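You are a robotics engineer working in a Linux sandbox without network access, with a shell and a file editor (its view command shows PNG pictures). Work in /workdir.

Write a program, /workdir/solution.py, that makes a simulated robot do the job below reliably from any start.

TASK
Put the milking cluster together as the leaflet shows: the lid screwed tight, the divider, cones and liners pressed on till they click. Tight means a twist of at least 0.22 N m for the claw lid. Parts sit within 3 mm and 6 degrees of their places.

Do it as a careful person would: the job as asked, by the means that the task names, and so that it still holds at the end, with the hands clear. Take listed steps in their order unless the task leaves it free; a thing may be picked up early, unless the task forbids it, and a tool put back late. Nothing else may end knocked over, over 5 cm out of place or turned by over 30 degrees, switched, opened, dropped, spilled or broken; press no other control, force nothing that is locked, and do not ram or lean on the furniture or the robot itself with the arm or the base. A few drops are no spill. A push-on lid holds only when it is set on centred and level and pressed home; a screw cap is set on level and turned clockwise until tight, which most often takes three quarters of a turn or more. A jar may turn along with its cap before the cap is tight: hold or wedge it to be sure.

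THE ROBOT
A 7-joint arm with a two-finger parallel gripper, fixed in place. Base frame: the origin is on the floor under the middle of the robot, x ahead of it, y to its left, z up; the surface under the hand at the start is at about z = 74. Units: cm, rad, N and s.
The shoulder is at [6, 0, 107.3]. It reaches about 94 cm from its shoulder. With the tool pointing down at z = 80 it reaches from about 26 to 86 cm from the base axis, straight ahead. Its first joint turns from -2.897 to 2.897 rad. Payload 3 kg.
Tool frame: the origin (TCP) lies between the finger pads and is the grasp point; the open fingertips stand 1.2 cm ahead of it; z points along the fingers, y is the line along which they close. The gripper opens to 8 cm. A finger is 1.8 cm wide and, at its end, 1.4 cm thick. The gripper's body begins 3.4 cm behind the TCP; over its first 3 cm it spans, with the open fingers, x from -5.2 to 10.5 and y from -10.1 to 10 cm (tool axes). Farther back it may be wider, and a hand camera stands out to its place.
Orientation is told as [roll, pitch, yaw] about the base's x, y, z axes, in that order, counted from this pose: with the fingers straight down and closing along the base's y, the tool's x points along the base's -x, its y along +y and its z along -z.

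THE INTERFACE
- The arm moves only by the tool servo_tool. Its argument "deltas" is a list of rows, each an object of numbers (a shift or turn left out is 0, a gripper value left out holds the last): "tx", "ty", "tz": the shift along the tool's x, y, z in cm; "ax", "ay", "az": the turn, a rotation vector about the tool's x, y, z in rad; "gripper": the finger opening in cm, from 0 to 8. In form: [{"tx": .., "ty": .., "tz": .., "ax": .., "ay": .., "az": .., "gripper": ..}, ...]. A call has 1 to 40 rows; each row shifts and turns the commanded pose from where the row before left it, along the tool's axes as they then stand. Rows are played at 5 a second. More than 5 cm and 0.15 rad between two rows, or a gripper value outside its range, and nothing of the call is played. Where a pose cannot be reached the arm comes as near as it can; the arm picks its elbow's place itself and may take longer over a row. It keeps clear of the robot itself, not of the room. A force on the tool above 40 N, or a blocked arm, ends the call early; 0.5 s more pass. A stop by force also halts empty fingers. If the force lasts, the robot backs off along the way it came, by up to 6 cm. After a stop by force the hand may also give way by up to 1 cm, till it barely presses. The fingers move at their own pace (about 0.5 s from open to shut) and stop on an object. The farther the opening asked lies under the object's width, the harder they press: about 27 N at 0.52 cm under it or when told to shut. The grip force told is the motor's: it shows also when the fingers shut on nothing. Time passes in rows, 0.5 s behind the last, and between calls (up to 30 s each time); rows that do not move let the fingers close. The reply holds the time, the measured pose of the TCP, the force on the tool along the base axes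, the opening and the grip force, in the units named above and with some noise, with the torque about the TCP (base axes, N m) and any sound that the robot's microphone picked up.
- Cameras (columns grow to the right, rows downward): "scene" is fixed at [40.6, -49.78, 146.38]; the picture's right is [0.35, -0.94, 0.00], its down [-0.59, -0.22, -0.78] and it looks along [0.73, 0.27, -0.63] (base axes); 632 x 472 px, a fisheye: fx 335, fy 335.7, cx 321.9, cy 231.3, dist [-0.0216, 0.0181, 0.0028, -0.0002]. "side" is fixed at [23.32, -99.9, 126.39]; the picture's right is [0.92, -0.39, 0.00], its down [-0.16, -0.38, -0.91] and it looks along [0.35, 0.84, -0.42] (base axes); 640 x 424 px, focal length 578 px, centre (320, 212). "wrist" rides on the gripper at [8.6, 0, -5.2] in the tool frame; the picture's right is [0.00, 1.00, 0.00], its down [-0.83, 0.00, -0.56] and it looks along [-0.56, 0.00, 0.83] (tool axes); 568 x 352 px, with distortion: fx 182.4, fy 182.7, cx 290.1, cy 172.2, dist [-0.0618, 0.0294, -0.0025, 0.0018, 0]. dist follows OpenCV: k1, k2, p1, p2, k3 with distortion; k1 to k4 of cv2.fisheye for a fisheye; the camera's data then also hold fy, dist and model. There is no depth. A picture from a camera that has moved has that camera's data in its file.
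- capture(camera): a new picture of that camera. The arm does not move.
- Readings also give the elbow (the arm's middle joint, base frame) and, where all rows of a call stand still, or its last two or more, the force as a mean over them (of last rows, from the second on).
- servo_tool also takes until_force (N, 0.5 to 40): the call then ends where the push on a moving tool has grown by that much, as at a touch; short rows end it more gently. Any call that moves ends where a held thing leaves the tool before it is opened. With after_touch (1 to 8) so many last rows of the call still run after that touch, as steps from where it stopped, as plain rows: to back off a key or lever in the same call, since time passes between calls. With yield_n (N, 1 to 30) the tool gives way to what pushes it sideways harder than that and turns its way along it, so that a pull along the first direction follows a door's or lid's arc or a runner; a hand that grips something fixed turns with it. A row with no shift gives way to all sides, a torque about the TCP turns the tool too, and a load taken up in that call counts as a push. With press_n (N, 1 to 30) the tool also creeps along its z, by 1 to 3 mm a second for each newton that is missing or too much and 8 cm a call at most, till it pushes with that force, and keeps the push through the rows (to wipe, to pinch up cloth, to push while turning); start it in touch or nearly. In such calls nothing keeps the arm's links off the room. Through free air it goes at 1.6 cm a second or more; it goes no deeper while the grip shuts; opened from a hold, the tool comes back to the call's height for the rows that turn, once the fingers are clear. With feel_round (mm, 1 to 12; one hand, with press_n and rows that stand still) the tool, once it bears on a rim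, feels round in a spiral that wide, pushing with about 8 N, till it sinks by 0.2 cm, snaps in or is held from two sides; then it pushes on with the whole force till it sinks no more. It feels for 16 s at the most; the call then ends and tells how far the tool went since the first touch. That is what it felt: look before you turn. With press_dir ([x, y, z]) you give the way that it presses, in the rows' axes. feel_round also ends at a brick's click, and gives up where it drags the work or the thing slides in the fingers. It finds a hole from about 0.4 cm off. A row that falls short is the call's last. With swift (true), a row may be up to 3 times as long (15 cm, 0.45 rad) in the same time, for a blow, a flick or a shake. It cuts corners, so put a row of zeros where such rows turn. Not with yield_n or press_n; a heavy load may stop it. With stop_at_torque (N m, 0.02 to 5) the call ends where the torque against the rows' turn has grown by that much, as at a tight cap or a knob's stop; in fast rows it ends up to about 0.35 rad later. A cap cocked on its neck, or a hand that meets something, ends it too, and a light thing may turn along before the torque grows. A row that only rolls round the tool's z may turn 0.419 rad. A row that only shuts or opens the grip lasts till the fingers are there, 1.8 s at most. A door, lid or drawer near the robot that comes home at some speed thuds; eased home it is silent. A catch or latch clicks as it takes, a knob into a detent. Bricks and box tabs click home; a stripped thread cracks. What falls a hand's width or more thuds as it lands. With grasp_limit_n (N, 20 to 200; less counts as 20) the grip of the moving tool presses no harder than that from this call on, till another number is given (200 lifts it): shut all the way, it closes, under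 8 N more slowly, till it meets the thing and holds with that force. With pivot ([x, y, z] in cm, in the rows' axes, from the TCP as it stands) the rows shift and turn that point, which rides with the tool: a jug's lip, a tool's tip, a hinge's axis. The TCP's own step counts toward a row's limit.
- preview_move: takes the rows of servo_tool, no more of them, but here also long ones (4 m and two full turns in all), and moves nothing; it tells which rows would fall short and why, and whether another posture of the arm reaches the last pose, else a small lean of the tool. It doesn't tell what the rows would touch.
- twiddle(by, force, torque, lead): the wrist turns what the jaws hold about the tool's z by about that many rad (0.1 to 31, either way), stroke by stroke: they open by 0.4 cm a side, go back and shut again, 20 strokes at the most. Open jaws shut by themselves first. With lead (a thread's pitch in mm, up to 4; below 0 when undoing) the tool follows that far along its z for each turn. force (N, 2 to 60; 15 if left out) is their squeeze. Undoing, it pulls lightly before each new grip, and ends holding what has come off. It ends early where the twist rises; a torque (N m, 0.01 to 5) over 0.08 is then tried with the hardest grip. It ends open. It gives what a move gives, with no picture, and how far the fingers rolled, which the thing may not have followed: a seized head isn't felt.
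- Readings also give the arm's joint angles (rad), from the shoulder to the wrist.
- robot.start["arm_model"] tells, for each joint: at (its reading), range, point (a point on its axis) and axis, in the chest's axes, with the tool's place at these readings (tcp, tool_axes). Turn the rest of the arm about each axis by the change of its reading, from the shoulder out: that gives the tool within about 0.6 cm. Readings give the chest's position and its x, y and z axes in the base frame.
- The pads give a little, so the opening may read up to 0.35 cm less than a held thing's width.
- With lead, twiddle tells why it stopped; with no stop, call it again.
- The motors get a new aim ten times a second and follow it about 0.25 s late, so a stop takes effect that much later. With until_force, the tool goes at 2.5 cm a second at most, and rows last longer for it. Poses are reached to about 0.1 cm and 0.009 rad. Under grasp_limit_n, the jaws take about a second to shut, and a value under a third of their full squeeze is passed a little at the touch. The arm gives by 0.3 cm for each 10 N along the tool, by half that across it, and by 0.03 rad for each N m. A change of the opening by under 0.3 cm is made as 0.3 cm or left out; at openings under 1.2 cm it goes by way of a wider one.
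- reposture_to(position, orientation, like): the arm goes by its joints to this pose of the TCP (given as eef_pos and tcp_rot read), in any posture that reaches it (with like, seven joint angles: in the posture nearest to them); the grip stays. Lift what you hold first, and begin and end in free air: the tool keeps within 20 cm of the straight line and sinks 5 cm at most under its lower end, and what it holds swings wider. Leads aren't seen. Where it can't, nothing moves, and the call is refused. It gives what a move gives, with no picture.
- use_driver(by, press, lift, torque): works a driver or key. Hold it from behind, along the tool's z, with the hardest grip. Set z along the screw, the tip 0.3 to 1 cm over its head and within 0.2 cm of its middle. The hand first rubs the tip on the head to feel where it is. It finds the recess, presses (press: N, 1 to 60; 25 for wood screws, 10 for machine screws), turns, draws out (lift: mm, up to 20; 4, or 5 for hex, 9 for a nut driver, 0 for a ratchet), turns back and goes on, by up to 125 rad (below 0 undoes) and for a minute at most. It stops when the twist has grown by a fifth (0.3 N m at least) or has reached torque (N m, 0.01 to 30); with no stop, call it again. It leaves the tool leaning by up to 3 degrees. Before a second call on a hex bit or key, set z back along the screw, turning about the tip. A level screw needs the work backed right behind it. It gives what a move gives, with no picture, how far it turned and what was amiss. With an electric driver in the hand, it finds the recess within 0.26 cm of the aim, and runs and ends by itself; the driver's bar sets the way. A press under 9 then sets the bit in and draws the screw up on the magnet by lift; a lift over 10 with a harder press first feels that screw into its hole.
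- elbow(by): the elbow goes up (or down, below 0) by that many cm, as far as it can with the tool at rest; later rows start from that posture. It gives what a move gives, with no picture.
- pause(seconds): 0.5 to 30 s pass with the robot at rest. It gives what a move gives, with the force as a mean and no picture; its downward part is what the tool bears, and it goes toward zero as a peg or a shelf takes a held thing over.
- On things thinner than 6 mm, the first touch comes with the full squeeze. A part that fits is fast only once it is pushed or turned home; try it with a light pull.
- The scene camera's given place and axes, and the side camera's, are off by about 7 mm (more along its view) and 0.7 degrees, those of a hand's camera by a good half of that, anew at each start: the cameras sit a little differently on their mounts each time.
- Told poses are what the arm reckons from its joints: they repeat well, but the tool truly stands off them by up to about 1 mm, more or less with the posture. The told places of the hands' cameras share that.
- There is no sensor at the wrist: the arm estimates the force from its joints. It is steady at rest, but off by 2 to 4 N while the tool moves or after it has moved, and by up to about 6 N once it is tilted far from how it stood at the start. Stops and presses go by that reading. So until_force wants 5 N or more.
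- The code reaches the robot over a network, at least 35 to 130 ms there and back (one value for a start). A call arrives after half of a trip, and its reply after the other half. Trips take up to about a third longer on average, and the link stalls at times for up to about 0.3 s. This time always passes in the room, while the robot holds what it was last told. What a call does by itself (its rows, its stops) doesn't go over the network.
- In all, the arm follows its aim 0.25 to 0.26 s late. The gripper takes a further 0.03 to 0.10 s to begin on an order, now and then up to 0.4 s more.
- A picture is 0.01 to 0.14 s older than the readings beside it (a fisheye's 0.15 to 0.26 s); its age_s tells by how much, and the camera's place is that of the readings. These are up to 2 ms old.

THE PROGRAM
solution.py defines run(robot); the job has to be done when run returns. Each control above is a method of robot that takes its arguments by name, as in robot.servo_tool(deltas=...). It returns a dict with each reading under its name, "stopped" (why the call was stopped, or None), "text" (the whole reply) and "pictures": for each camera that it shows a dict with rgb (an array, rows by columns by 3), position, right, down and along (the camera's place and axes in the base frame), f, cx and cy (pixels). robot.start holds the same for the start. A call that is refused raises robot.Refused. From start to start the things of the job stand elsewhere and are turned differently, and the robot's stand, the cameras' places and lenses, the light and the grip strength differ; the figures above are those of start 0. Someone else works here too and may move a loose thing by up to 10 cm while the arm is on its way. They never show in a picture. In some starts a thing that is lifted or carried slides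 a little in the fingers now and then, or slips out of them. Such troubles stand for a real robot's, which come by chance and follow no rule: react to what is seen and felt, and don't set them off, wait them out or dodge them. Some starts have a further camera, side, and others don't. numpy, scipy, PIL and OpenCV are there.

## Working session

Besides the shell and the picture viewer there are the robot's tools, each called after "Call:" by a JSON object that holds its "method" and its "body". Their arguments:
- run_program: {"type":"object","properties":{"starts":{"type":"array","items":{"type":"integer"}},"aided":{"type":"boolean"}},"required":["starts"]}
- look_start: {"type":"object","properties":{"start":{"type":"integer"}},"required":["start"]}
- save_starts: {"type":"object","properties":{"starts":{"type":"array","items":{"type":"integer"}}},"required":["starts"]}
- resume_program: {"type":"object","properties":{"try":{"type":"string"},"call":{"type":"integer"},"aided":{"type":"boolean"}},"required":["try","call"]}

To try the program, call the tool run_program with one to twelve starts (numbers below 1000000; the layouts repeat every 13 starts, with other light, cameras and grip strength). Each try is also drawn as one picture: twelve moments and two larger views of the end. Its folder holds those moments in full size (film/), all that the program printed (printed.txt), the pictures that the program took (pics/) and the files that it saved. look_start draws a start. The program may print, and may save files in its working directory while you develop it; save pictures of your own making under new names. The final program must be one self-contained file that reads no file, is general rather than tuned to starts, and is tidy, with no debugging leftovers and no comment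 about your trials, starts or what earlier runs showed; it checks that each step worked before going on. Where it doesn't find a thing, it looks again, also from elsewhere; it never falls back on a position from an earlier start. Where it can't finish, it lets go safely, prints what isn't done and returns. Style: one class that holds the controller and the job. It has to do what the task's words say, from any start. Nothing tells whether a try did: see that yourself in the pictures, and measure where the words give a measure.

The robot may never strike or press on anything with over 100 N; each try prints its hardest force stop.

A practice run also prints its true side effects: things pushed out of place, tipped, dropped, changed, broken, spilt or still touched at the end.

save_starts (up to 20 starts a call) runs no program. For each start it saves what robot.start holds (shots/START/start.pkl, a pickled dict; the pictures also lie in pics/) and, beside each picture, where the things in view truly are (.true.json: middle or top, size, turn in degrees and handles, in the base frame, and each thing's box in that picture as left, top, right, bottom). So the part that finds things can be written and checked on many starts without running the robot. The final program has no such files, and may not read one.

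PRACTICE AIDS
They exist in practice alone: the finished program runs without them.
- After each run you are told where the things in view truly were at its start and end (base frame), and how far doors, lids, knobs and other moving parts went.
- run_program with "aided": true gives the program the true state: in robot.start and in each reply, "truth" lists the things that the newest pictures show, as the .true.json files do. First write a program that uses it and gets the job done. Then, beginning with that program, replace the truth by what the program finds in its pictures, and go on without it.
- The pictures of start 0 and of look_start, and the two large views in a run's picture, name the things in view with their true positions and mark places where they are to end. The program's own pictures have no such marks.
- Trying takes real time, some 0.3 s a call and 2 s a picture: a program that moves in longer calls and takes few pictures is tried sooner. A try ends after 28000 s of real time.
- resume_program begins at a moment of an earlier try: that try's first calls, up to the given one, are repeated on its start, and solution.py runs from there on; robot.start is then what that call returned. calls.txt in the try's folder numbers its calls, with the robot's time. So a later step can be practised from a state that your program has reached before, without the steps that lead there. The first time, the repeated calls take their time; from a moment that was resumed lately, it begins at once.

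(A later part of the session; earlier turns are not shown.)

```bash
cd /workdir && awk '$1>=255 && $1<=420' runs/045_start125/log.txt | grep -v "shut \|push \|on seat" | cut -c1-175 | head -24; grep "confirm shell" runs/045_start132/log.txt runs/045_start130/log.txt -h | cut -c1-100 | head -12
```

```text
 255 c169 p30   lifted [0. 0. 8.] p [70.41, 28.99, 83.37] F [-0.9, 0.6, -1.6] g 1.8/42.2  
 267 c178 p31   hold ball e0.73 [-0.17 -0.    0.07] across 0.05 0.0 
 274 c184 p31   lowered 0.04 p [67.06, 11.86, 80.93] F [1.1, -0.1, -1.3] g 1.8/42.2   
 282 c191 p32   inspect ball [67.23 11.82 77.2 ] t0 y-45 e0.75 c0.94 m1.40 [ 0.21 -0.06  0.  ] 
 282 c191 p32 plan seal [78.01 49.83 75.8 ] t0 y-0 e0.89 c0.99 m1.39 seat cost 3.1 w0.4 d0.8 lean-40 tilt40 []
 289 c197 p33   track seal [78.04 49.84 75.8 ] t0 y-0 e0.78 c0.99 m1.39 shift 0.03 turn -0.0 
 295 c202 p34   track seal [78.03 49.83 75.8 ] t0 y-0 e0.62 c0.85 m1.39 shift 0.01 turn -0.0 
 309 c213 p34   gripped p [75.29, 49.73, 76.4] F [-0.4, 0.2, 1.2] g 0.43/41.6  
 314 c216 p34   lifted [-6.06 -3.5   8.  ] p [69.21, 46.28, 84.32] F [-0.1, -0.3, -1.7] g 0.43/42.1  
 329 c229 p35   hold seal e0.53 [ 0.2  -0.01 -0.09] across 0.06 28.1 
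 329 c229 p35   SLID
 329 c230 p35   STOP servo_tool  at 40 N  [64.3, 11.02, 81.27] ['install', 'carry_out', 'mount_part', 'settle']
 331 c230 p35 TROUBLE the hand did not get to its place [64.27 11.02 80.28] p [64.3, 11.02, 81.27] F [0.9, 2.1, 2.1] g 0.43/42.1 stopped in row 7: the force on the tool passed
 333 c231 p35   lifted [0. 0. 8.] p [64.12, 10.93, 89.2] F [1.0, -1.1, -1.5] g 0.43/41.7  
 344 c241 p36   hold seal e0.56 [-0.39 -0.   -0.05] across 0.28 18.7 
 344 c241 p36   SLID
 357 c252 p38   set down seal [ 64.58 -22.39  74.2 ] t0 y10 e0.87 c0.97 m1.39 
 374 c265 p41 plan seal [ 64.58 -22.39  74.2 ] t0 y10 e0.87 c0.97 m1.39 seat cost 2.2 w0.4 d1.1 lean0 tilt0 []
 383 c270 p42   track seal [ 64.63 -22.41  74.2 ] t0 y10 e0.79 c0.93 m1.39 shift 0.06 turn 0.0 
 386 c273 p43   track seal [ 64.69 -22.39  74.2 ] t0 y10 e0.65 c0.85 m1.39 shift 0.06 turn 0.0 
 400 c284 p43   gripped p [63.73, -25.03, 75.36] F [-0.7, 0.7, -1.3] g 0.35/42.0  
 403 c285 p43   lifted [0. 0. 8.] p [63.71, -25.01, 83.34] F [-0.6, -0.1, -2.1] g 0.35/42.0  
 415 c295 p44   hold seal e0.57 [-0.11 -0.   -0.02] across 0.09 0.6 
1182 c858 p98   confirm shell [72.75 23.82 76.96] t80 y39 e0.62 c0.62 m0.62 n2  [(80, 0.62), (0, 0.2
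1203 c866 p100   confirm shell [75.14 24.36 76.75] t90 y48 e0.30 c0.30 m0.38 n3  [(90, 0.35), (0, 0.
1332 c940 p119   confirm shell [72.79 23.33 77.11] t83 y58 e0.42 c0.42 m0.43 n1  [(83, 0.43), (0, 0.
1473 c1013 p138   confirm shell [75.1  23.92 76.8 ] t90 y36 e0.29 c0.29 m0.37 n2  [(90, 0.37), (0, 0
1514 c1024 p140   confirm shell [ 76.78 -21.18  76.14] t90 y99 e0.49 c0.49 m0.57 n5  [(90, 0.36), (0
1554 c1035 p142   confirm shell [79.11 40.92 75.94] t89 y132 e0.39 c0.39 m0.39 n0  [(115, 0.0), (0, 
1878 c1254 p182   confirm shell [72.74 23.81 76.95] t80 y40 e0.66 c0.66 m0.67 n2  [(80, 0.67), (0, 0
1204 c861 p99   confirm shell [74.46 19.13 76.93] t90 y178 e0.77 c0.77 m0.86 n7  [(95, 0.54), (0, 0.
```

```bash
cd /workdir && ls src && wc -l src/*.py && cat src/job2.py
```

```text
dev.py
drop.py
explore.py
fit.py
hand.py
head.py
job.py
job2.py
job3.py
job4.py
job5.py
kin.py
parts.py
resume.py
search.py
shapes.py
tail.py
    48 src/dev.py
    14 src/drop.py
    87 src/explore.py
   166 src/fit.py
   141 src/hand.py
     6 src/head.py
   161 src/job.py
   251 src/job2.py
   179 src/job3.py
   167 src/job4.py
   383 src/job5.py
    96 src/kin.py
    94 src/parts.py
    11 src/resume.py
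   177 src/search.py
    89 src/shapes.py
     4 src/tail.py
  2074 total

    # ------------------------------------------------------------ looking

    def picture(self):
        self.command('pause', seconds=0.5)
        view = make_view(self.robot.capture(camera='wrist')['pictures']['wrist'], self.tool, self.opening)
        mount_camera([view], self.mount)
        return view

    def sweep(self, offset=0.0):
        """Pictures of the whole table: outwards from two arcs, and straight down from a far one."""
        tools = []
        for reach, bearings, yaw, lean in ((47, (-48, -24, 0, 24, 48), 0, 0), (68, (36, 12, -12, -36), 0, 0),
                                           (77, (-44, -22, 0, 22, 44), np.pi, -0.42)):
            for bearing in np.radians(bearings) * (1 if self.tool[1, 3] < 0 else -1) + offset:
                place = self.arm.points[0] * (1, 1, 0) + turn(UP * bearing) @ (reach, 0, self.table + 28)
                tools.append(pose(place, leaning(bearing + yaw, lean)))
        views = []
        for k, joints, _ in zip(*self.reachable(np.array(tools), self.balls(), self.obstacles(), 2)):
            self.travel(tools[k], joints)
            views.append(self.picture())
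        return views

    def look_at(self, point, turns, away=24, tilt=0.6, through=None):
        """Pictures of a point from the robot's side turned by each of some angles, or as near to that as can be."""
        out = point - self.arm.points[0]
        views = []
        for azimuth in np.arctan2(out[1], out[0]) + np.array(turns):
            tools = np.array([viewpoint(point, azimuth + aside, tilt + steeper, away + more) for more in (0, 7, 14)
                              for aside in (0, -0.4, 0.4, -0.9, 0.9, np.pi) for steeper in (0, -0.25, 0.25, -0.5)])
            for k, joints, _ in zip(*self.reachable(tools, self.balls(), self.obstacles(), 3)):
                if through is None or not hidden(point[None], apply(tools[k], CAMERA), self.obstacles(through))[0]:
                    self.travel(tools[k], joints)
                    views.append(self.picture())
                    break
        return views

    def showing(self, thing, views, most=6):
        """The nearest of the views that have the thing in sight."""
        points = middle(thing) + np.array([[0, 0, 0], [0, 0, thing.shape.reach / 2]])
        views = [view for view in views if sample(view.free, project(view, points)).max() > 0.5
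                 and not hidden(points, view.camera[:3, 3], self.obstacles(thing)).all()]
        return sorted(views, key=lambda view: np.linalg.norm(view.camera[:3, 3] - points[0]))[:most]

    def rested(self, thing):
        """The nearest pose in which the thing rests in one of its ways, on the table or on a fixture."""
        tilts = np.abs([tilt for tilt, _ in KINDS[thing.kind].rests])
        tilt = np.radians(tilts[np.abs(tilts - tilt_of(thing.pose)).argmin()])
        axis = thing.pose[:3, 2]
        rotation = swing(axis, unit(axis * (1, 1, 0)) * np.sin(tilt) + UP * np.cos(tilt)) @ thing.pose[:3, :3]
        where = pose(middle(thing) - rotation[:, 2] * thing.shape.middle[2], rotation)
        points = apply(where, thing.shape.points)
        lowest = points[:, 2].min()
        foot = points[points[:, 2] < lowest + 0.1] * (1, 1, 0) + UP * self.table
        fixtures = [other for other in self.obstacles(thing) if other.kind in FIXTURES]
        heights = [height for height in SHELVES if ((gaps(foot + UP * (height - 0.2), fixtures) < 0.05)
                                                    & (gaps(foot + UP * (height + 0.2), fixtures) > 0.1)).any()]
        return raised(where, min(self.table + np.array([0, *heights]) - lowest, key=abs))

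    def refine(self, thing, views, reaches=(6, 4, 3, 2, 1.5), slack=None):
        """Fits a thing's pose to the views, and notes how well it agrees with them.

        Without a slack it is fitted freely, and then taken to rest flat if the views allow that."""
        if not views:
            return 0.0
        usual = FLAT if thing.kind in FIXTURES else ROUND if thing.kind == 'ball' else LOOSE
        thing.slack = usual if slack is None else slack
        judge(fit([thing], views, reaches, self.obstacles(thing)), self.table_colour)
        if thing.kind == 'seal' and tilt_of(thing.pose) > 110:
            thing.pose = flipped(thing)
        if apply(thing.pose, thing.shape.points[thing.shape.piece == 0])[:, 2].min() < self.table - 0.6:
            thing.belief = thing.edges = 0.0
        if slack is None and usual is not FLAT:
            free, thing.pose = Record(**vars(thing)), self.rested(thing)
            off = max(abs(tilt_of(thing.pose) - tilt_of(free.pose)) / 3.5, abs(middle(thing) - middle(free))[2] / 0.35)
            if off > 4 or self.refine(thing, views, reaches[-3:], FLAT) < free.belief - 0.07 and off > 1:
                vars(thing).update(vars(free))
        return thing.belief

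    def refine_from(self, thing, views, starts):
        """Fits a resting thing from some poses and from jolts of the best, so that it does not stick on a glint."""
        trials = []
        for start in [*starts, *[None] * 8]:
            jolt = self.dice.normal(0, (0.5, 0.5, 0, 0, 0, 0.12))
            thing.pose = nudged(trials[-1][1], jolt, thing.shape.middle) if start is None else start
            trials.append((self.refine(thing, views, slack=FLAT), thing.pose))
            trials.sort(key=lambda trial: trial[0])
        thing.pose = trials[-1][1]
        return self.refine(thing, views, (3, 2, 1.5))

    def find_nipples(self, thing, views, slack=None):
        if thing.kind in NIPPLES:
            thing.nipples = turn_to_nipples(thing, views, self.obstacles(thing))
            self.refine(thing, views, (2, 1.5), slack)

    def missing(self, kind):
        return KINDS[kind].count - sum(thing.kind == kind for thing in self.things)

    def candidates(self, kind, rests, views, area):
        """Fits things of a kind, resting in one of some ways, where the views suggest one within the area."""
        floors = self.table + np.array([0] if kind in (*FIXTURES, 'shell') else [0, 0.8, 1.6][:2 + (kind == 'seal')])
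        tried, wanted = [], self.missing(kind)
        taken = self.things + [other for other in self.dismissed if other.kind == kind]
        for score, where in proposals(kind, self.shapes[kind], rests, views, area, floors, self.table_colour):
            thing = Thing(kind, self.shapes[kind], where)
            if any(clash(thing, other) for other in taken + [t for t in tried if t.belief > 0.6]):
                continue
            near = views if kind in FIXTURES else self.showing(thing, views)
            if near:
                if self.refine(thing, near) < 0.6 and kind in STEPS and len(tried) < 3:
                    self.refine_from(thing, near, [where, thing.pose])
                if thing.belief > 0.4 or kind == 'divider':
                    self.find_nipples(thing, near)
                thing.merit = thing.belief + 0.3 * score + (min(thing.nipples / 250, 0.4) - 0.3) * (kind == 'divider')
                tried.append(thing)
            if len(tried) > 2 * wanted + (2 if kind in FIXTURES else 24) or sum(t.merit > 1 for t in tried) >= wanted:
                break
        return [thing for thing in tried if not any(clash(thing, other) for other in taken)]

    def find(self, kind, views, area, toppled=False, least=0.5):
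        """Adds the missing things of a kind that the views show within the area."""
        rests = KINDS[kind].rests
        groups = [[rest] for rest in rests] if toppled else [rests if kind == 'liner' else rests[:1]]
        tried = [thing for group in groups if views and self.missing(kind)
                 for thing in self.candidates(kind, group, views, area)]
        for thing in sorted(tried, key=lambda thing: -thing.merit):
            if self.missing(kind) and thing.merit > least and not any(clash(thing, other) for other in self.things):
                thing.doubtful = kind in STEPS and (toppled or thing.merit < 0.8)
                self.things.append(thing)
                print('  found', say(thing))  # dbg

    def find_on_seats(self, views):
        """Adds missing parts that have fallen onto a seat of theirs."""
        leans = [np.zeros(3), *spun(np.eye(4), 6)[:, :3, 0] * 0.28]
        for kind in STEPS:
            for seat in self.free_seats(kind) if self.missing(kind) else ():
                tried = [Thing(kind, self.shapes[kind], raised(seat, 0.5) @ pose(0, turn(lean))) for lean in leans]
                thing = max(tried, key=lambda thing: self.refine(thing, self.showing(thing, views), WIDE))
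                print('  on seat?', say(thing))  # dbg
                rivals = [other for other in self.things + self.dismissed if other.kind == kind]
                if (self.missing(kind) and thing.belief > 0.48 and (kind != 'seal' or thing.tint > 0.55)
                        and not any(clash(thing, other) for other in rivals)):
                    self.find_nipples(thing, self.showing(thing, views))
                    thing.seat = seat if sits_on(thing, seat) else None
                    thing.doubtful, thing.failures = (True, 0) if thing.seat is None else (False, 3)
                    self.things.append(thing)
            if self.free_seats(kind):
                return

    def confirm(self):
        """Looks closer at the doubtful parts, trying every way they may lie; dismisses those that are not there."""
        for thing in [thing for thing in self.things if thing.doubtful]:
            views, found = self.look_at(middle(thing), (-0.7, 0.7), 20, 0.5, thing), thing.pose
            foot = pose((*middle(thing)[:2], apply(self.rested(thing), thing.shape.points)[:, 2].min()))
            trials = [dict(doubtful=False, merit=0.0)]
            for tilt in [None, *(tilt for tilt, _ in KINDS[thing.kind].rests)] if views else ():
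                if tilt is None:
                    self.refine(thing, views, WIDER)
                else:
                    self.refine_from(thing, views, spun(foot, 24 if tilt % 180 else 1) @ resting(thing.shape, tilt, 0))
                self.find_nipples(thing, views)
                merit = thing.belief + 0.07 * (thing.slack is FLAT) + 0.04 * (tilt_of(thing.pose) < 10)
                merit += np.clip(thing.nipples / 300, 0, 0.2) - 0.25 * (thing.kind == 'divider' and thing.nipples < 20)
                trials.append(dict(vars(thing), doubtful=False, merit=merit))
            vars(thing).update(max(trials, key=lambda trial: trial['merit']))
            print('  confirm', say(thing), true_pose(self, thing), [(round(tilt_of(t['pose'])), round(float(t['merit']), 2)) for t in trials[1:]])  # dbg
            if (thing.merit < {'liner': 0.72, 'ball': 0.72, 'shell': 0.63, 'divider': 0.63}.get(thing.kind, 0.56)
                    or any(clash(thing, other) for other in self.things if other.kind == 'leaflet')):
                thing.pose = found
                self.dismiss(thing)

    def dismiss(self, thing):
        """Gives up a supposed thing, so that it is looked for elsewhere."""
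        self.things.remove(thing)
        self.dismissed.append(thing)

    def refresh(self, views, area, least):
        """Fits anew the loose things that the views show, forgets those that are gone and adds those that are new."""
        for thing in list(self.things):
            near = views if thing.kind in FIXTURES else self.showing(thing, views)
            x, y, _ = middle(thing)
            if thing.seat is None and thing is not self.claw and area[0] < x < area[1] and area[2] < y < area[3]:
                seen = sum(outline(thing, view, self.obstacles(thing)).rim.sum() for view in near)
                if thing.kind in FIXTURES and seen > 100:
                    self.refine(thing, near, (14, 10, 6, 4, 3, 2, 1.5))
                elif thing.kind in STEPS and seen > 40:
                    thing.doubtful |= self.refine(thing, near) < 0.55 and thing.failures > 0
                    if thing.belief < 0.42:
                        print('  forget', say(thing))  # dbg
                        self.things.remove(thing)
        self.dismissed = [thing for thing in self.dismissed if thing.failures > 3]
        self.find_on_seats(views)
        for _ in range(3):
            count = len(self.dismissed)
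            for kind in KINDS:
                self.find(kind, views, area, True, least)
            self.confirm()
            if len(self.dismissed) == count:
                break

    def search(self, place=None):
        """Looks round a place for what has changed, and then over the whole table as long as a part is missing."""
        self.unsettled = True
        if place is not None:
            views = self.look_at(np.r_[place[:2], self.table + 3], (0, -1.2, 1.2), 32, 0.45)
            self.refresh(views, (place[0] - 18, place[0] + 18, place[1] - 18, place[1] + 18), 0.62)
        for offset in self.dice.uniform((0, -0.2), (0.2, 0)):
            if any(map(self.missing, STEPS)):
                views = self.sweep(offset)
                views += self.look_at(middle(self.claw), 4 * offset + np.array([-1.2, 0, 1.2]), 30, 0.4)
                self.refresh(views, IN_REACH if self.extent is None else self.extent + (-16, 8, -18, 18), 0.5)
        if any(map(self.missing, STEPS)):
            self.dismissed = []

    def calibrate(self, views):
        """Fits the claw together with the camera's mount until both have settled; gives how well the views agree."""
        for _ in range(6):
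            before = np.r_[middle(self.claw), self.mount]
            judge(fit([self.claw], views, (12, 10, 8, 6, 5, 4, 3, 2, 1.5), mount=self.mount), self.table_colour)
            if np.abs(np.r_[middle(self.claw), self.mount] - before).max() < 0.03:
                break
        return self.claw.edges

    def survey(self):
        """Finds everything on the table, and how the camera truly sits on the hand."""
        views = []
        for offset in (0, 0.2, -0.2):
            self.things, self.mount = [], np.zeros(6)
            views += self.sweep(offset)
            mount_camera(views, self.mount)
            self.table_colour = table_colour(views, self.table)
            self.find('claw', views, IN_REACH, least=0.25)
            self.claw = self.things[0] if self.things else None
            if self.claw and self.calibrate(views) > 0.42:
                break
        else:
            raise Trouble('the claw is nowhere to be seen')
        for kind in FIXTURES:
            self.find(kind, views, IN_REACH)
        views += self.look_at(middle(self.claw), (-1.3, 0, 1.3), 30, 0.75)
        views += self.look_at(middle(self.claw), (0,), 30, 0.2)
        self.calibrate(views)
        self.furniture = [Thing('conveyor', self.shapes['conveyor'], self.claw.pose)]
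        for kind in KINDS:
            self.find(kind, views, IN_REACH)
        fit(self.things, views, (3, 2, 1.5), mount=self.mount)
        self.confirm()
        self.search()
        points = np.vstack([apply(thing.pose, thing.shape.points) for thing in self.things])
        self.extent = np.c_[points.min(0), points.max(0)][:2].ravel() + (3, -3, 5, -5)
        print('surveyed', say(self.claw), self.mount, self.extent)  # dbg
```

```bash
cd /workdir && cat src/job.py && cat ed.py && cat final.sh && cat build.sh
```

```text
class Trouble(Exception):
    """Something went otherwise than planned; `place` is where to look for what may have moved."""

    def __init__(self, what, place=None):
        super().__init__(what)
        self.place = place


class ClusterAssembly:
    """Drives the arm and puts the milking cluster together."""

    def __init__(self, robot):
        self.robot = robot
        self.arm = make_arm(robot.start)
        self.shapes = make_shapes()
        self.things, self.furniture, self.waiting, self.dismissed, self.failed_grasps = [], [], [], [], []
        self.claw = self.extent = self.rack_home = None
        self.held = self.in_hand = self.width = None
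        self.table, self.table_colour = 74.0, None
        self.mount = np.zeros(6)
        self.clicked = self.unsettled = False
        self.dice = np.random.default_rng(1)
        self.note(robot.start)

    # ------------------------------------------------------------ moving

    def note(self, reply):
        self.reply, self.joints, self.opening = reply, np.array(reply['joint angles']), reply['opening']
        self.tool = pose(reply['eef_pos'], Rotation.from_euler('xyz', reply['tcp_rot']).as_matrix() @ TOOL_DOWN)
        self.clicked |= 'snap' in reply.get('heard', '')
        if self.held and (self.opening < 0.4 * self.width or reply['finger_force'] < 1):
            lost, self.held = self.held, None
            self.things.remove(lost)
            raise Trouble(f'the {lost.kind} slipped out', self.tool[:3, 3] * (1, 1, 0) + UP * self.table)
        if self.held:
            self.held.pose = self.tool @ self.in_hand
        return reply

    def command(self, name, **arguments):
        return self.note(getattr(self.robot, name)(**arguments))

    def slide(self, goal, step=2.0, **options):
        """Moves the tool along a straight line; gives why it was stopped, if it was."""
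        start = self.tool
        shift = goal[:3, 3] - start[:3, 3]
        spin = Rotation.from_matrix(start[:3, :3].T @ goal[:3, :3]).as_rotvec()
        count = int(min(39, max(np.linalg.norm(shift) / step, np.linalg.norm(spin) / 0.1) + 1))
        rows = [dict(zip(('tx', 'ty', 'tz', 'ax', 'ay', 'az'),
                         (np.r_[shift @ start[:3, :3] @ turn(spin * k / count), spin] / count).tolist()))
                for k in range(count)]
        return self.command('servo_tool', deltas=rows + [{'tz': 0.0}], **options)['stopped']

    def settle(self, goal, step=2.0):
        """Goes to a pose and corrects what the joints leave over."""
        for _ in range(4):
            left = inverse(self.tool) @ goal
            if np.linalg.norm(left[:3, 3]) < 0.04 and Rotation.from_matrix(left[:3, :3]).magnitude() < 0.006:
                return
            if self.slide(goal, step, until_force=15):
                break
        if np.linalg.norm(self.tool[:3, 3] - goal[:3, 3]) > 0.4:
            raise Trouble('the hand did not get to its place', goal[:3, 3])

    def grip(self, opening, **options):
        for _ in range(3):
            if not self.command('servo_tool', deltas=[{'gripper': float(opening)}, {'tz': 0.0}], **options)['stopped']:
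                break

    def shut(self, opening=0):
        """Shuts the fingers gently, gives way if only one of them bears, and then squeezes in full."""
        rest = self.force()
        self.grip(opening, grasp_limit_n=20)
        for _ in range(3):
            print('    shut', self.force() - rest, brief(self))  # dbg
            if np.linalg.norm(self.force() - rest) < 15:
                break
            self.slide(pose(0.015 * (self.force() - rest)) @ self.tool)
        self.grip(opening, grasp_limit_n=200)

    def obstacles(self, *without):
        return [thing for thing in self.things + self.furniture if thing not in (self.held, *without)]

    def balls(self, opening=None):
        """The balls that cover the hand and what it holds."""
        balls = hand_balls(self.opening if opening is None else opening)
        if self.held:
            points = apply(self.in_hand, self.held.shape.points[::max(1, len(self.held.shape.points) // 70)])
            balls = np.vstack([balls, np.c_[points, np.full(len(points), 0.3)]])
        return balls

    def room(self, centres, radii, things):
        """For each row of balls: the least gap to the things, and to the table."""
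        return (gaps(centres, things) - radii).min(-1), (centres[..., 2] - radii).min(-1) - self.table

    def ways(self, goal):
        """Corners of ways through joint space: straight, arched by the shoulder, or rising straight up at both ends."""
        ends, shoulder = np.array([self.joints, goal]), np.eye(7)[1]
        yield ends
        for lift, height in ((0.08, 0), (0.16, 0), (0.25, 7), (0.35, 14), (0.5, 22)):
            for inset in (0.25, 0):
                yield [ends[0], *(ends + inset * (ends[::-1] - ends) - lift * shoulder), ends[1]]
            if height:
                high = solve_joints(self.arm, raised(forward(self.arm, ends)[:, 7], height), ends)[0]
                yield [ends[0], high[0], high.mean(0) - lift / 2 * shoulder, high[1], ends[1]]

    def route(self, goal):
        """The first of these ways that keeps well over everything on the table, or else the roomiest free one."""
        balls, best = self.balls(), (-np.inf, None)
        for corners in self.ways(goal):
            frames = forward(self.arm, np.vstack([np.linspace(a, b, int(25 * np.abs(b - a).max()) + 8)
                                                  for a, b in zip(corners, corners[1:])]))
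            centres = np.hstack([carried(frames[:, 7], balls[:, :3]), forearm_balls(self.arm, frames)])
            free, height = self.room(centres, np.r_[balls[:, 3], FOREARM_RADII], self.obstacles())
            out, home = (np.linalg.norm(centres - centres[end], axis=-1).max(1) for end in (0, -1))
            spare = min((value - np.minimum(wanted, np.minimum(value[0] + slope * out, value[-1] + slope * home))).min()
                        for value, wanted, slope in ((free, 3, 0.15), (height, 13, 0.25)))
            if spare > best[0] and free.min() > min(0.5, free[0] - 0.2, free[-1] - 0.2):
                best = (spare, corners[1:])
            if best[0] > -0.4:
                break
        if best[1] is None:
            raise Trouble('there is no free way')
        return best[1]

    def hop(self, joints, tool=None, halvings=2):
        tool = forward(self.arm, joints)[0, 7] if tool is None else tool
        angles = Rotation.from_matrix(tool[:3, :3] @ TOOL_DOWN).as_euler('xyz')
        try:
            stopped = self.command('reposture_to', position=tool[:3, 3].tolist(), orientation=angles.tolist(),
                                   like=joints.tolist())['stopped']
        except self.robot.Refused as refusal:
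            if not halvings:
                raise Trouble(str(refusal))
            self.hop((self.joints + joints) / 2, None, halvings - 1)
            return self.hop(joints, tool, halvings - 1)
        if stopped:
            raise Trouble(stopped, self.tool[:3, 3])

    def travel(self, tool, joints):
        """Goes to a tool pose through free air, in hops short enough to follow the planned way and to carry gently."""
        way = [self.joints]
        for corner in self.route(joints):
            start, end = forward(self.arm, [way[-1], corner])[:, 7, :3, 3]
            count = max(np.abs(corner - way[-1]).max() / 0.8, np.linalg.norm(end - start) / 9 if self.held else 0)
            way += list(np.linspace(way[-1], corner, int(count) + 2)[1:])
        for step in way[1:-1]:
            self.hop(step)
        self.hop(joints, tool)

    def reachable(self, tools, balls, things, least):
        """Indices of the tool poses that the arm reaches with that much room; with joints and room for each."""
        free = np.minimum(*self.room(carried(tools, balls[:, :3]), balls[:, 3], things))
        index = np.flatnonzero((free >= least) & (np.linalg.norm(tools[:, :3, 3] - self.arm.points[0], axis=1) < 95))
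        if not len(index):
            return index, np.zeros((0, 7)), free[index]
        joints, arrived = solve_joints(self.arm, tools[index])
        forearm = forearm_balls(self.arm, forward(self.arm, joints))
        arrived &= np.minimum(*self.room(forearm, FOREARM_RADII, things)) > 0.5
        return index[arrived], joints[arrived], free[index[arrived]]
import sys
def rep(f,a,b):
    f='/workdir/src/'+f+'.py'; s=open(f).read()
    assert s.count(a)==1,(f,s.count(a),a[:60]); open(f,'w').write(s.replace(a,b))
def cut(f,start,end,b):
    f='/workdir/src/'+f+'.py'; s=open(f).read()
    assert s.count(start)==1,(f,s.count(start),start[:60]); i=s.index(start); k=s.index(end,i) if end else len(s); open(f,'w').write(s[:i]+b+s[k:])
#!/bin/sh
cd /workdir; cat src/head.py src/kin.py src/shapes.py src/fit.py src/parts.py src/search.py src/hand.py src/job*.py src/tail.py | grep -v '# dbg$' > ${1:-solution.py}
#!/bin/sh
cd /workdir; cat src/kin.py src/shapes.py src/fit.py src/parts.py src/search.py src/hand.py src/job*.py "$@" > solution.py
```

```bash
cd /workdir && cat src/job3.py src/job4.py
```

```text
    # ------------------------------------------------------------ planning

    def movable(self, thing):
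        return thing.kind in (*STEPS, 'rack') and thing.seat is None and thing.moves < 4 and thing not in self.waiting

    def rate(self, tools, width, opening, things):
        """Rates tool poses for taking or leaving a thing: the open hand goes along its axis, the shut one straight up.

        Gives those that can be used, each with a cost and with the movable things that are in its way."""
        wide, shut = hand_balls(opening), hand_balls(width + 0.6)
        index, joints, _ = self.reachable(tools, wide, [thing for thing in things if not self.movable(thing)], 0.08)
        if not len(index):
            return []
        tools = tools[index]
        back, usable = solve_joints(self.arm, backed(tools, HOVER), joints, 12)
        above, lifted = solve_joints(self.arm, raised(tools, HOVER), joints, 12)
        sweeps = [(wide, backed(tools, away)) for away in (0, 1.5, 4, HOVER)]
        sweeps += [(shut, raised(tools, up)) for up in (0, 2.5, 6)]
        centres = np.hstack([carried(frames, balls[:, :3]) for balls, frames in sweeps]
                            + [forearm_balls(self.arm, forward(self.arm, each)) for each in (joints, back)])
        radii = np.concatenate([balls[:, 3] for balls, _ in sweeps] + [FOREARM_RADII] * 2)
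        wanted = np.where(radii > 1.35, 1.5, 0.7)
        tightness = np.maximum(0, wanted + radii + self.table - centres[..., 2])[:, radii > 1.35].max(1)
        usable &= lifted
        blockers, by_claw = [[] for _ in index], np.ones(len(index))
        for thing in things:
            room = gaps(centres, [thing], 8) - radii
            by_claw = room.min(1) if thing is self.claw else by_claw
            hit = room.min(1) < (0.15 if self.movable(thing) else 0.05)
            tightness = np.maximum(tightness, (wanted - room).max(1) * ~hit)
            usable &= ~hit | self.movable(thing)
            for k in np.flatnonzero(hit):
                blockers[k].append(thing)
        strain = sum(np.maximum(0, 0.35 - np.minimum(q - self.arm.low, self.arm.high - q)).sum(1)
                     for q in (joints, back))
        cost = 1.2 * tightness + 1.5 * (1 + tools[:, 2, 2]) + strain + 0.1 * np.abs(back - self.joints).max(1)
        return [Record(index=index[k], tool=tools[k], cost=cost[k], blockers=blockers[k], back=back[k], above=above[k],
                       opening=opening, by_claw=by_claw[k]) for k in np.flatnonzero(usable)]

    def effort(self, option):
        """An option's cost, with that of moving things out of its way."""
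        return option.cost + sum(4 + 2 * thing.moves + 3 * (thing.kind == 'rack') for thing in option.blockers)

    def free_grasps(self, thing, exact):
        """The usable grasps of a thing, the best first."""
        found, every = [], grasps_of(thing, exact)
        for width in {grasp.width for grasp in every}:
            grasps = [grasp for grasp in every if grasp.width == width]
            tools = np.array([grasp.tool for grasp in grasps])
            for spare in (2.0, 1.0):
                opening = min(8, width + spare)
                balls = [(hand_balls(opening), away) for away in (0, 1.5, 4)] + [(hand_balls(width + 0.6), 0)]
                room = [self.room(carried(backed(tools, away), each[:, :3]), each[:, 3], [thing])[0]
                        for each, away in balls]
                fits = np.flatnonzero(np.min(room, 0) > 0.05)
                for option in self.rate(tools[fits], width, opening, self.obstacles(thing)):
                    grasp = grasps[fits[option.index]]
                    option.cost += grasp.cost + (2 - spare) * 0.7 + min(thing.failures, 2) * self.dice.random()
                    option.cost += 5 * max(0, 0.35 - option.by_claw)
                    option.cost += 1.5 * sum(alike(option.tool, failed) for failed in self.failed_grasps)
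                    found.append(Record(**{**vars(grasp), **vars(option)}))
        return sorted(found, key=self.effort)

    def placings(self, thing, holds, width, task):
        """For each way of holding the thing, the best way to bring it to one of the task's goals, or None."""
        others = self.obstacles(thing)
        goals, costs = map(np.array, zip(*map(task.goals, holds)))
        tools = (goals @ np.array(holds)[:, None]).reshape(-1, 4, 4)
        best, under = [None] * len(holds), []
        if task.seat is not None:
            path = carried(np.array([raised(task.seat, height) for height in (0, 2, 4, 6)]), thing.shape.points)
            loose = [other for other in others if other.seat is None and other.kind in STEPS]
            under = [other for other in loose if gaps(path, [other]).min() < 0.3]
            if thing.kind == 'lid':  # the hand swings right round while it screws
                balls = hand_balls(7)
                circle = carried(straight_down(raised(task.seat, 1.4)), balls[:, :3])
                under += [other for other in loose
                          if other not in under and (gaps(circle, [other]) - balls[:, 3]).min() < 0.8]
        for option in self.rate(tools, width, min(8, width + (3 if task.seat is None else 1)), others):
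            which, k = divmod(option.index, goals.shape[1])
            option.goal, option.cost = goals[which, k], option.cost + costs[which, k]
            option.blockers += [other for other in under if other not in option.blockers]
            if best[which] is None or self.effort(option) < self.effort(best[which]):
                best[which] = option
        return best

    def plan(self, thing, task):
        """The cheapest grasp, with the placing that goes with it, by which the thing gets to a goal of the task."""
        grasps = {}
        for grasp in self.free_grasps(thing, task.seat is not None):
            grasps.setdefault((grasp.hold[slice(2, 3) if task.seat is None else ...] + 1e-4).round(2).tobytes(), grasp)
        grasps, plans = list(grasps.values()), []
        while grasps and not any(self.effort(plan) < self.effort(grasps[0]) + 1 for plan in plans):
            batch = [grasp for grasp in grasps if grasp.width == grasps[0].width][:12]
            grasps = [grasp for grasp in grasps if not any(grasp is other for other in batch)]
            placings = self.placings(thing, [grasp.hold for grasp in batch], batch[0].width, task)
            for grasp, placing in zip(batch, placings):
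                if placing:
                    plans.append(Record(thing=thing, task=task, grasp=grasp, cost=grasp.cost + placing.cost,
                                        blockers=grasp.blockers + placing.blockers))
        return min(plans, key=self.effort, default=None)

    def seats(self, kind):
        step = STEPS[kind]
        return [self.claw.pose @ pose(place + UP * step.home, turn(UP * np.pi)) for place in step.places]

    def free_seats(self, kind):
        taken = [thing.seat for thing in self.things if thing.kind == kind and thing.seat is not None]
        return [seat for seat in self.seats(kind) if not any(np.allclose(seat, other) for other in taken)]

    def seat_task(self, kind, seat):
        """The poses in which a part may be let go on its seat."""
        turns = spun(raised(seat, STEPS[kind].let_go), {'shell': 1, 'divider': 4}.get(kind, 24))
        drops = (0, 0.2, 0.4, 0.6) if kind in ('ball', 'seal') else (0, 0.8) if kind == 'liner' else (0,)
        goals = np.vstack([raised(turns, drop) for drop in drops]), np.repeat(drops, len(turns)) * 2
        return Record(seat=seat, goals=lambda hold: goals)

    def spare_spots(self, thing, count):
        """Free and handy spots of the table with their costs, away from the claw and from things that wait for room."""
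        spots = np.stack(np.meshgrid(np.arange(*self.extent[:2], 2), np.arange(*self.extent[2:], 2), self.table), -1)
        spots = spots.reshape(-1, 3)
        others, size = self.obstacles(thing), 5.5 if thing.kind == 'liner' else 3
        low, high = (gaps(spots + UP * height, others, 15) - size for height in (1, 11))
        border = np.abs(spots[:, [0, 0, 1, 1]] - self.extent).min(1)
        merit = (np.minimum(low, 5) / 2 + np.minimum(high, 9) / 3 + np.minimum(border, 8) / 6 - 10 * (low < 1.5)
                 - ((np.linalg.norm((spots - self.arm.points[0])[:, :2], axis=1) - 60) / 10) ** 2
                 - np.linalg.norm(spots - middle(thing), axis=1) / 60)
        for other in [self.claw, *self.waiting]:
            merit -= np.maximum(0, 12 + other.shape.reach - np.linalg.norm((spots - middle(other))[:, :2], axis=1)) / 2
        best = merit.max()
        for _ in range(count):
            k = merit.argmax()
            yield spots[k], (best - merit[k]) / 2
            merit[np.linalg.norm(spots - spots[k], axis=1) < 7] = -np.inf

    def spare_task(self, thing):
        """The poses in which a part may be put on a spare spot: upright, or a liner with its mouth to the robot."""
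        goals, costs = [], []
        for spot, cost in self.spare_spots(thing, 6):
            if thing.kind == 'liner':
                for off in np.radians((0, -45, 45, -90, 90)):
                    heading = np.arctan2(*(self.arm.points[0] - spot)[1::-1]) + off
                    goals += list(spun(pose(spot) @ resting(thing.shape, 78, heading), 2))
                    costs += [cost + abs(off) / 2] * 2
            else:
                for drop in (0, 0.5, 1) if thing.kind == 'seal' else (0,):
                    goals += list(spun(pose(spot + UP * drop), 12))
                    costs += [cost + drop] * 12
        return Record(seat=None, goals=lambda hold: (raised(np.array(goals), 0.15), np.array(costs)))

    def righting_task(self, thing, lying_cost=14):
        """For a part that cannot be stood up in one move: to let it go just over the table, as upright as can be."""
        spots = list(self.spare_spots(thing, 2))
        rotations = [leaning(yaw, lean) @ turn((roll, 0, 0)) for yaw in np.arange(6) * np.pi / 3
                     for lean in np.arange(-1.5, 0.9, 0.125) for roll in (0, -0.5, 0.5)]
        tools = np.array([pose(spot, rotation) for spot, _ in spots for rotation in rotations])
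        costs = np.repeat([cost for _, cost in spots], len(rotations))
        balls, points = hand_balls(8), thing.shape.points
        hand = (carried(tools, balls[:, :3])[..., 2] - balls[:, 3]).min(1) - 0.6
        tipping = np.arctan2(points[points[:, 2] < 0.1, 0].max(), thing.shape.middle[2])

        def goals(hold):
            poses = tools @ inverse(hold)
            part = carried(poses, points[::3])[..., 2].min(1) - 0.15
            poses[:, 2, 3] += self.table - np.minimum(hand, part)
            tilts = np.arccos(np.clip(np.abs(poses[:, 2, 2]) if thing.kind == 'seal' else poses[:, 2, 2], -1, 1))
            toppling = np.where(tilts < tipping, lying_cost * (tilts / tipping) ** 2, lying_cost + np.abs(tilts - 1.4))
            toppling += 7 * np.maximum(0, tilts - 1.4)
            return poses, costs + toppling + 0.8 * np.maximum(0, part - hand)
        return Record(seat=None, goals=goals)

    def spare_plan(self, thing):
        """The best plan to set a part aside. One that has toppled in a tight place may be brought out as it lies."""
        plans = list(filter(None, [self.plan(thing, self.spare_task(thing))]))
        if all(plan.blockers for plan in plans) and tilt_of(thing.pose) > (120 if thing.kind == 'liner' else 30):
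            righting = self.righting_task(thing, 4 if plans and not thing.moves else 14)
            plans += filter(None, [self.plan(thing, righting)])
        return min(plans, key=self.effort, default=None)

    # ------------------------------------------------------------ handling

    def track(self, thing):
        """Follows a resting thing in a new picture; gives the motion by which its pose was corrected."""
        before = thing.pose
        self.refine(thing, [self.picture()], WIDER, LEVEL if thing.kind == 'ball' else FLAT)
        motion = thing.pose @ inverse(before)
        shift = np.linalg.norm(middle(thing) - apply(inverse(motion), middle(thing)))
        print('  track', say(thing), 'shift %.2f turn %.1f' % (shift, np.degrees(yaw_of(motion))), true_pose(self, thing))  # dbg
        if not in_sight(thing) and not (thing.edges > 0.27 and shift < 0.15):
            thing.pose = before
            raise Trouble(f'the {thing.kind} is not where it was', middle(thing))
        if shift > 0.8 or abs(yaw_of(motion)) > 0.25:
            raise Trouble(f'the {thing.kind} has moved', middle(thing))
        return motion

    def pick(self, thing, grasp):
        """Takes a thing up, unless the grip shows it to be the other way round than it seemed."""
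        self.grip(grasp.opening)
        self.travel(backed(grasp.tool, HOVER), grasp.back)
        tool = self.track(thing) @ grasp.tool
        self.settle(backed(tool, 3.5))
        tool = self.track(thing) @ tool
        self.settle(backed(tool, 3))
        if self.slide(tool, 0.3, until_force=9) and np.linalg.norm(self.tool[:3, 3] - tool[:3, 3]) > 0.3:
            raise Trouble(f'the fingers met something at the {thing.kind}', middle(thing))
        self.settle(tool)
        in_hand = pose((inverse(self.tool) @ tool)[:3, 3] * (1, 0, 1)) @ inverse(grasp.hold)
        self.shut(grasp.width - 1.1 if (thing.kind, grasp.depth) == ('liner', SHALLOW) else 0)
        print('  gripped', brief(self))  # dbg
        widest = max(grip[2] for grip in GRIPS[thing.kind]) if tilt_of(thing.pose) > 30 else grasp.width
        if not 0.5 * grasp.width < self.opening < widest + 0.4 or self.reply['finger_force'] < 3:
            raise Trouble(f'the fingers missed the {thing.kind}', middle(thing))
        if thing.kind == 'cone' and cone_part(self.opening) * cone_part(grasp.width) < 0:
            print('  FLIPPED')  # dbg
            thing.pose, thing.failures = flipped(thing), 0
            self.let_go(grasp.opening)
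            return
        self.held, self.in_hand, self.width = thing, in_hand, max(grasp.width, self.opening)
        thing.seat, thing.fast = None, False
        self.lift()

    def lift(self):
        """Raises what is held, drawing it aside where something stands over it, or inwards at the end of the reach."""
        ways = [[UP * 1, UP * 1, UP * HOVER]]
        ways += [[UP * 1, UP * 1.5 + aside, UP * HOVER + aside] for length in (2, 4, 7)
                 for aside in spun(np.eye(4), 12)[:, :3, 0] * length]
        balls, merits, start = self.balls(), [], self.tool
        for way in ways:
            shifts = np.vstack([np.linspace(a, b, 6) for a, b in zip(way, way[1:])])
            free = self.room(apply(start, balls[:, :3]) + shifts[:, None], balls[:, 3], self.obstacles())[0]
            if not merits and free.min() > min(free[0], 0.5) - 0.15 and free[-1] > 1:
                free[:] = 1.5
            far = np.linalg.norm((start[:3, 3] + way[-1] - self.arm.points[0])[:2]) - 79
            merits.append(np.minimum(free, 0.4).mean() + min(free.min(), 0.1) + 0.3 * min(free[-1], 1.5)
                          - 0.01 * np.linalg.norm(way[-1][:2]) - 0.025 * max(0, far))
        ends = np.array([pose(way[-1]) @ start for way in ways])
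        best = np.argmax(merits + 10.0 * solve_joints(self.arm, ends, self.joints)[1])
        for shift in ways[best] if best else ways[0][2:]:
            self.slide(pose(shift) @ start, 1.2)
        print('  lifted', ways[best][-1], brief(self))  # dbg

    def check_hold(self, view):
        """Measures in a picture how the held thing sits in the fingers, and takes over what has slid."""
        kind, shape, fits = self.held.kind, self.held.shape, []
        if kind == 'liner':
            shape = make_shape([turned(LINER, np.diag([1, self.opening / self.width, 1, 1]))], cell=0.3)
        view = Record(**{**vars(view), 'camera': inverse(view.tool) @ view.camera})
        for start in (0, -0.15, 0.15) if kind == 'liner' else (0,):
            seen = Thing(kind, shape, pose(0, turn((0, start, 0))) @ self.in_hand)
            seen.slack = np.array([1, 0.02, 1, 0.02, 0.3, 0.02])
            seen.slack[3:] *= 1e-4 if kind in ('ball', 'divider') else 1
            judge(fit([seen], [view], (12, 8, 5, 3, 2, 1.5)), self.table_colour)
            swivel = abs(Rotation.from_matrix(seen.pose[:3, :3] @ self.in_hand[:3, :3].T).as_rotvec()[1])
            fits.append((seen.edges - 0.5 * swivel - 0.15 * abs(start), swivel, seen))
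        _, swivel, seen = max(fits, key=lambda each: each[0])
        shift = seen.pose[:3, 3] - self.in_hand[:3, 3]
        sight = unit(self.in_hand[:3, 3] - CAMERA)
        across = np.linalg.norm(shift - (shift @ sight) * sight)
        print('  hold', seen.kind, 'e%.2f' % seen.edges, shift, 'across %.2f' % across, np.degrees(swivel).round(1), true_hold(self))  # dbg
        if seen.edges > 0.5 and (across > 0.2 or np.linalg.norm(shift) > 0.5 or swivel > 0.07):
            print('  SLID')  # dbg
            self.in_hand = seen.pose

    def bring(self, task):
        """Carries what is held to above a goal of the task."""
        placing = self.placings(self.held, [inverse(self.in_hand)], self.width, task)[0]
        if not placing or placing.blockers:
            raise Trouble(f'there is no way to set the {self.held.kind} down')
        self.travel(raised(placing.tool, HOVER), placing.above)
        return placing

    def let_go(self, opening):
        thing, self.held = self.held, None
        self.grip(opening)
        self.slide(backed(self.tool, HOVER), 1.2)
        return thing

    def set_down(self, task):
        """Puts what is held on a spare spot, and sees how it has come to rest."""
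        placing = self.bring(task)
        self.check_hold(self.picture())
        tool = placing.goal @ inverse(self.in_hand)
        self.slide(raised(tool, 3))
        self.slide(tool, 0.3, until_force=8)
        thing = self.let_go(placing.opening)
        landed = raised(placing.goal, self.table - apply(placing.goal, thing.shape.points)[:, 2].min())
        thing.pose, thing.moves = landed, thing.moves + 1
        views = [self.picture()] + self.look_at(middle(thing), (0.5,), 24, 0.4, thing)
        if self.refine(thing, views, (5, 3, 2, 1.5)) < 0.7:
            self.refine_from(thing, views, [landed, self.rested(thing)])
        self.find_nipples(thing, views)
        print('  set down', say(thing), true_pose(self, thing))  # dbg
        if thing.belief < 0.5 or thing.slack is not FLAT:
            thing.doubtful = True
            self.search(landed[:3, 3])

    def reach_down(self, tools, width, opening, thing):
        """Goes to just above the best of some tool poses on a thing."""
        option = min(self.rate(tools, width, opening, self.obstacles(thing)), key=self.effort, default=None)
        if not option or option.blockers:
            raise Trouble(f'the hand has no room at the {thing.kind}')
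        self.grip(opening)
        self.travel(backed(option.tool, HOVER), option.back)
        return option.tool

    def force(self):
        return np.array(self.reply.get('mean force', self.reply['wrist_force']))

    def at_rest(self):
        """The force that the tool reads while it touches nothing; from here on, listens for a click."""
        self.command('pause', seconds=0.5)
        self.clicked = False
        return self.force()

    def push(self, rest, most, lowest):
        """Pushes down step by step, giving way sideways, until a click, a force or a height of the tool."""
        for _ in range(30):
            force = self.force() - rest
            print('    push', force, brief(self))  # dbg
            if self.clicked or force[2] > most or self.tool[2, 3] < lowest:
                return
            aside = np.clip(force * (1, 1, 0) * 0.008, -0.06, 0.06) * (np.linalg.norm(force) > 5)
            goal = pose(aside - UP * (0.25 if force[2] < 25 else 0.15)) @ self.tool
            if self.slide(goal, 0.1 if force[2] < 4 else 0.3) and force[2] > 20:
                return

    def lower(self, rest, tool):
        """Lowers a gripped part into its mate, feeling round for the way in if it lands on the rim."""
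        self.push(rest, 7, tool[2, 3] - 0.3)
        print('  lowered %.2f' % (self.tool[2, 3] - tool[2, 3]), brief(self), true_hold(self))  # dbg
        if self.tool[2, 3] > tool[2, 3] + 0.55:
            self.command('servo_tool', deltas=[{'tz': 0.0}] * 3, press_n=10, feel_round=6,
                         press_dir=(-self.tool[2, :3]).tolist())
            print('  felt', self.reply.get('the tool went since the first touch'), brief(self))  # dbg

    def click(self, rest, lowest):
        """Pushes a part home, ending with short strokes if a steady push does not do it; tells whether it clicked."""
        self.push(rest, 33, lowest)
        for stroke in (0.6, 1.0):
            if not self.clicked and self.tool[2, 3] > lowest:
                self.slide(raised(self.tool, -stroke), 2)
                print('    stroke', brief(self))  # dbg
                self.push(rest, 30, lowest)
        self.slide(raised(self.tool, max(0.0, (self.force() - rest)[2] - 3) / 20))
        return self.clicked
```

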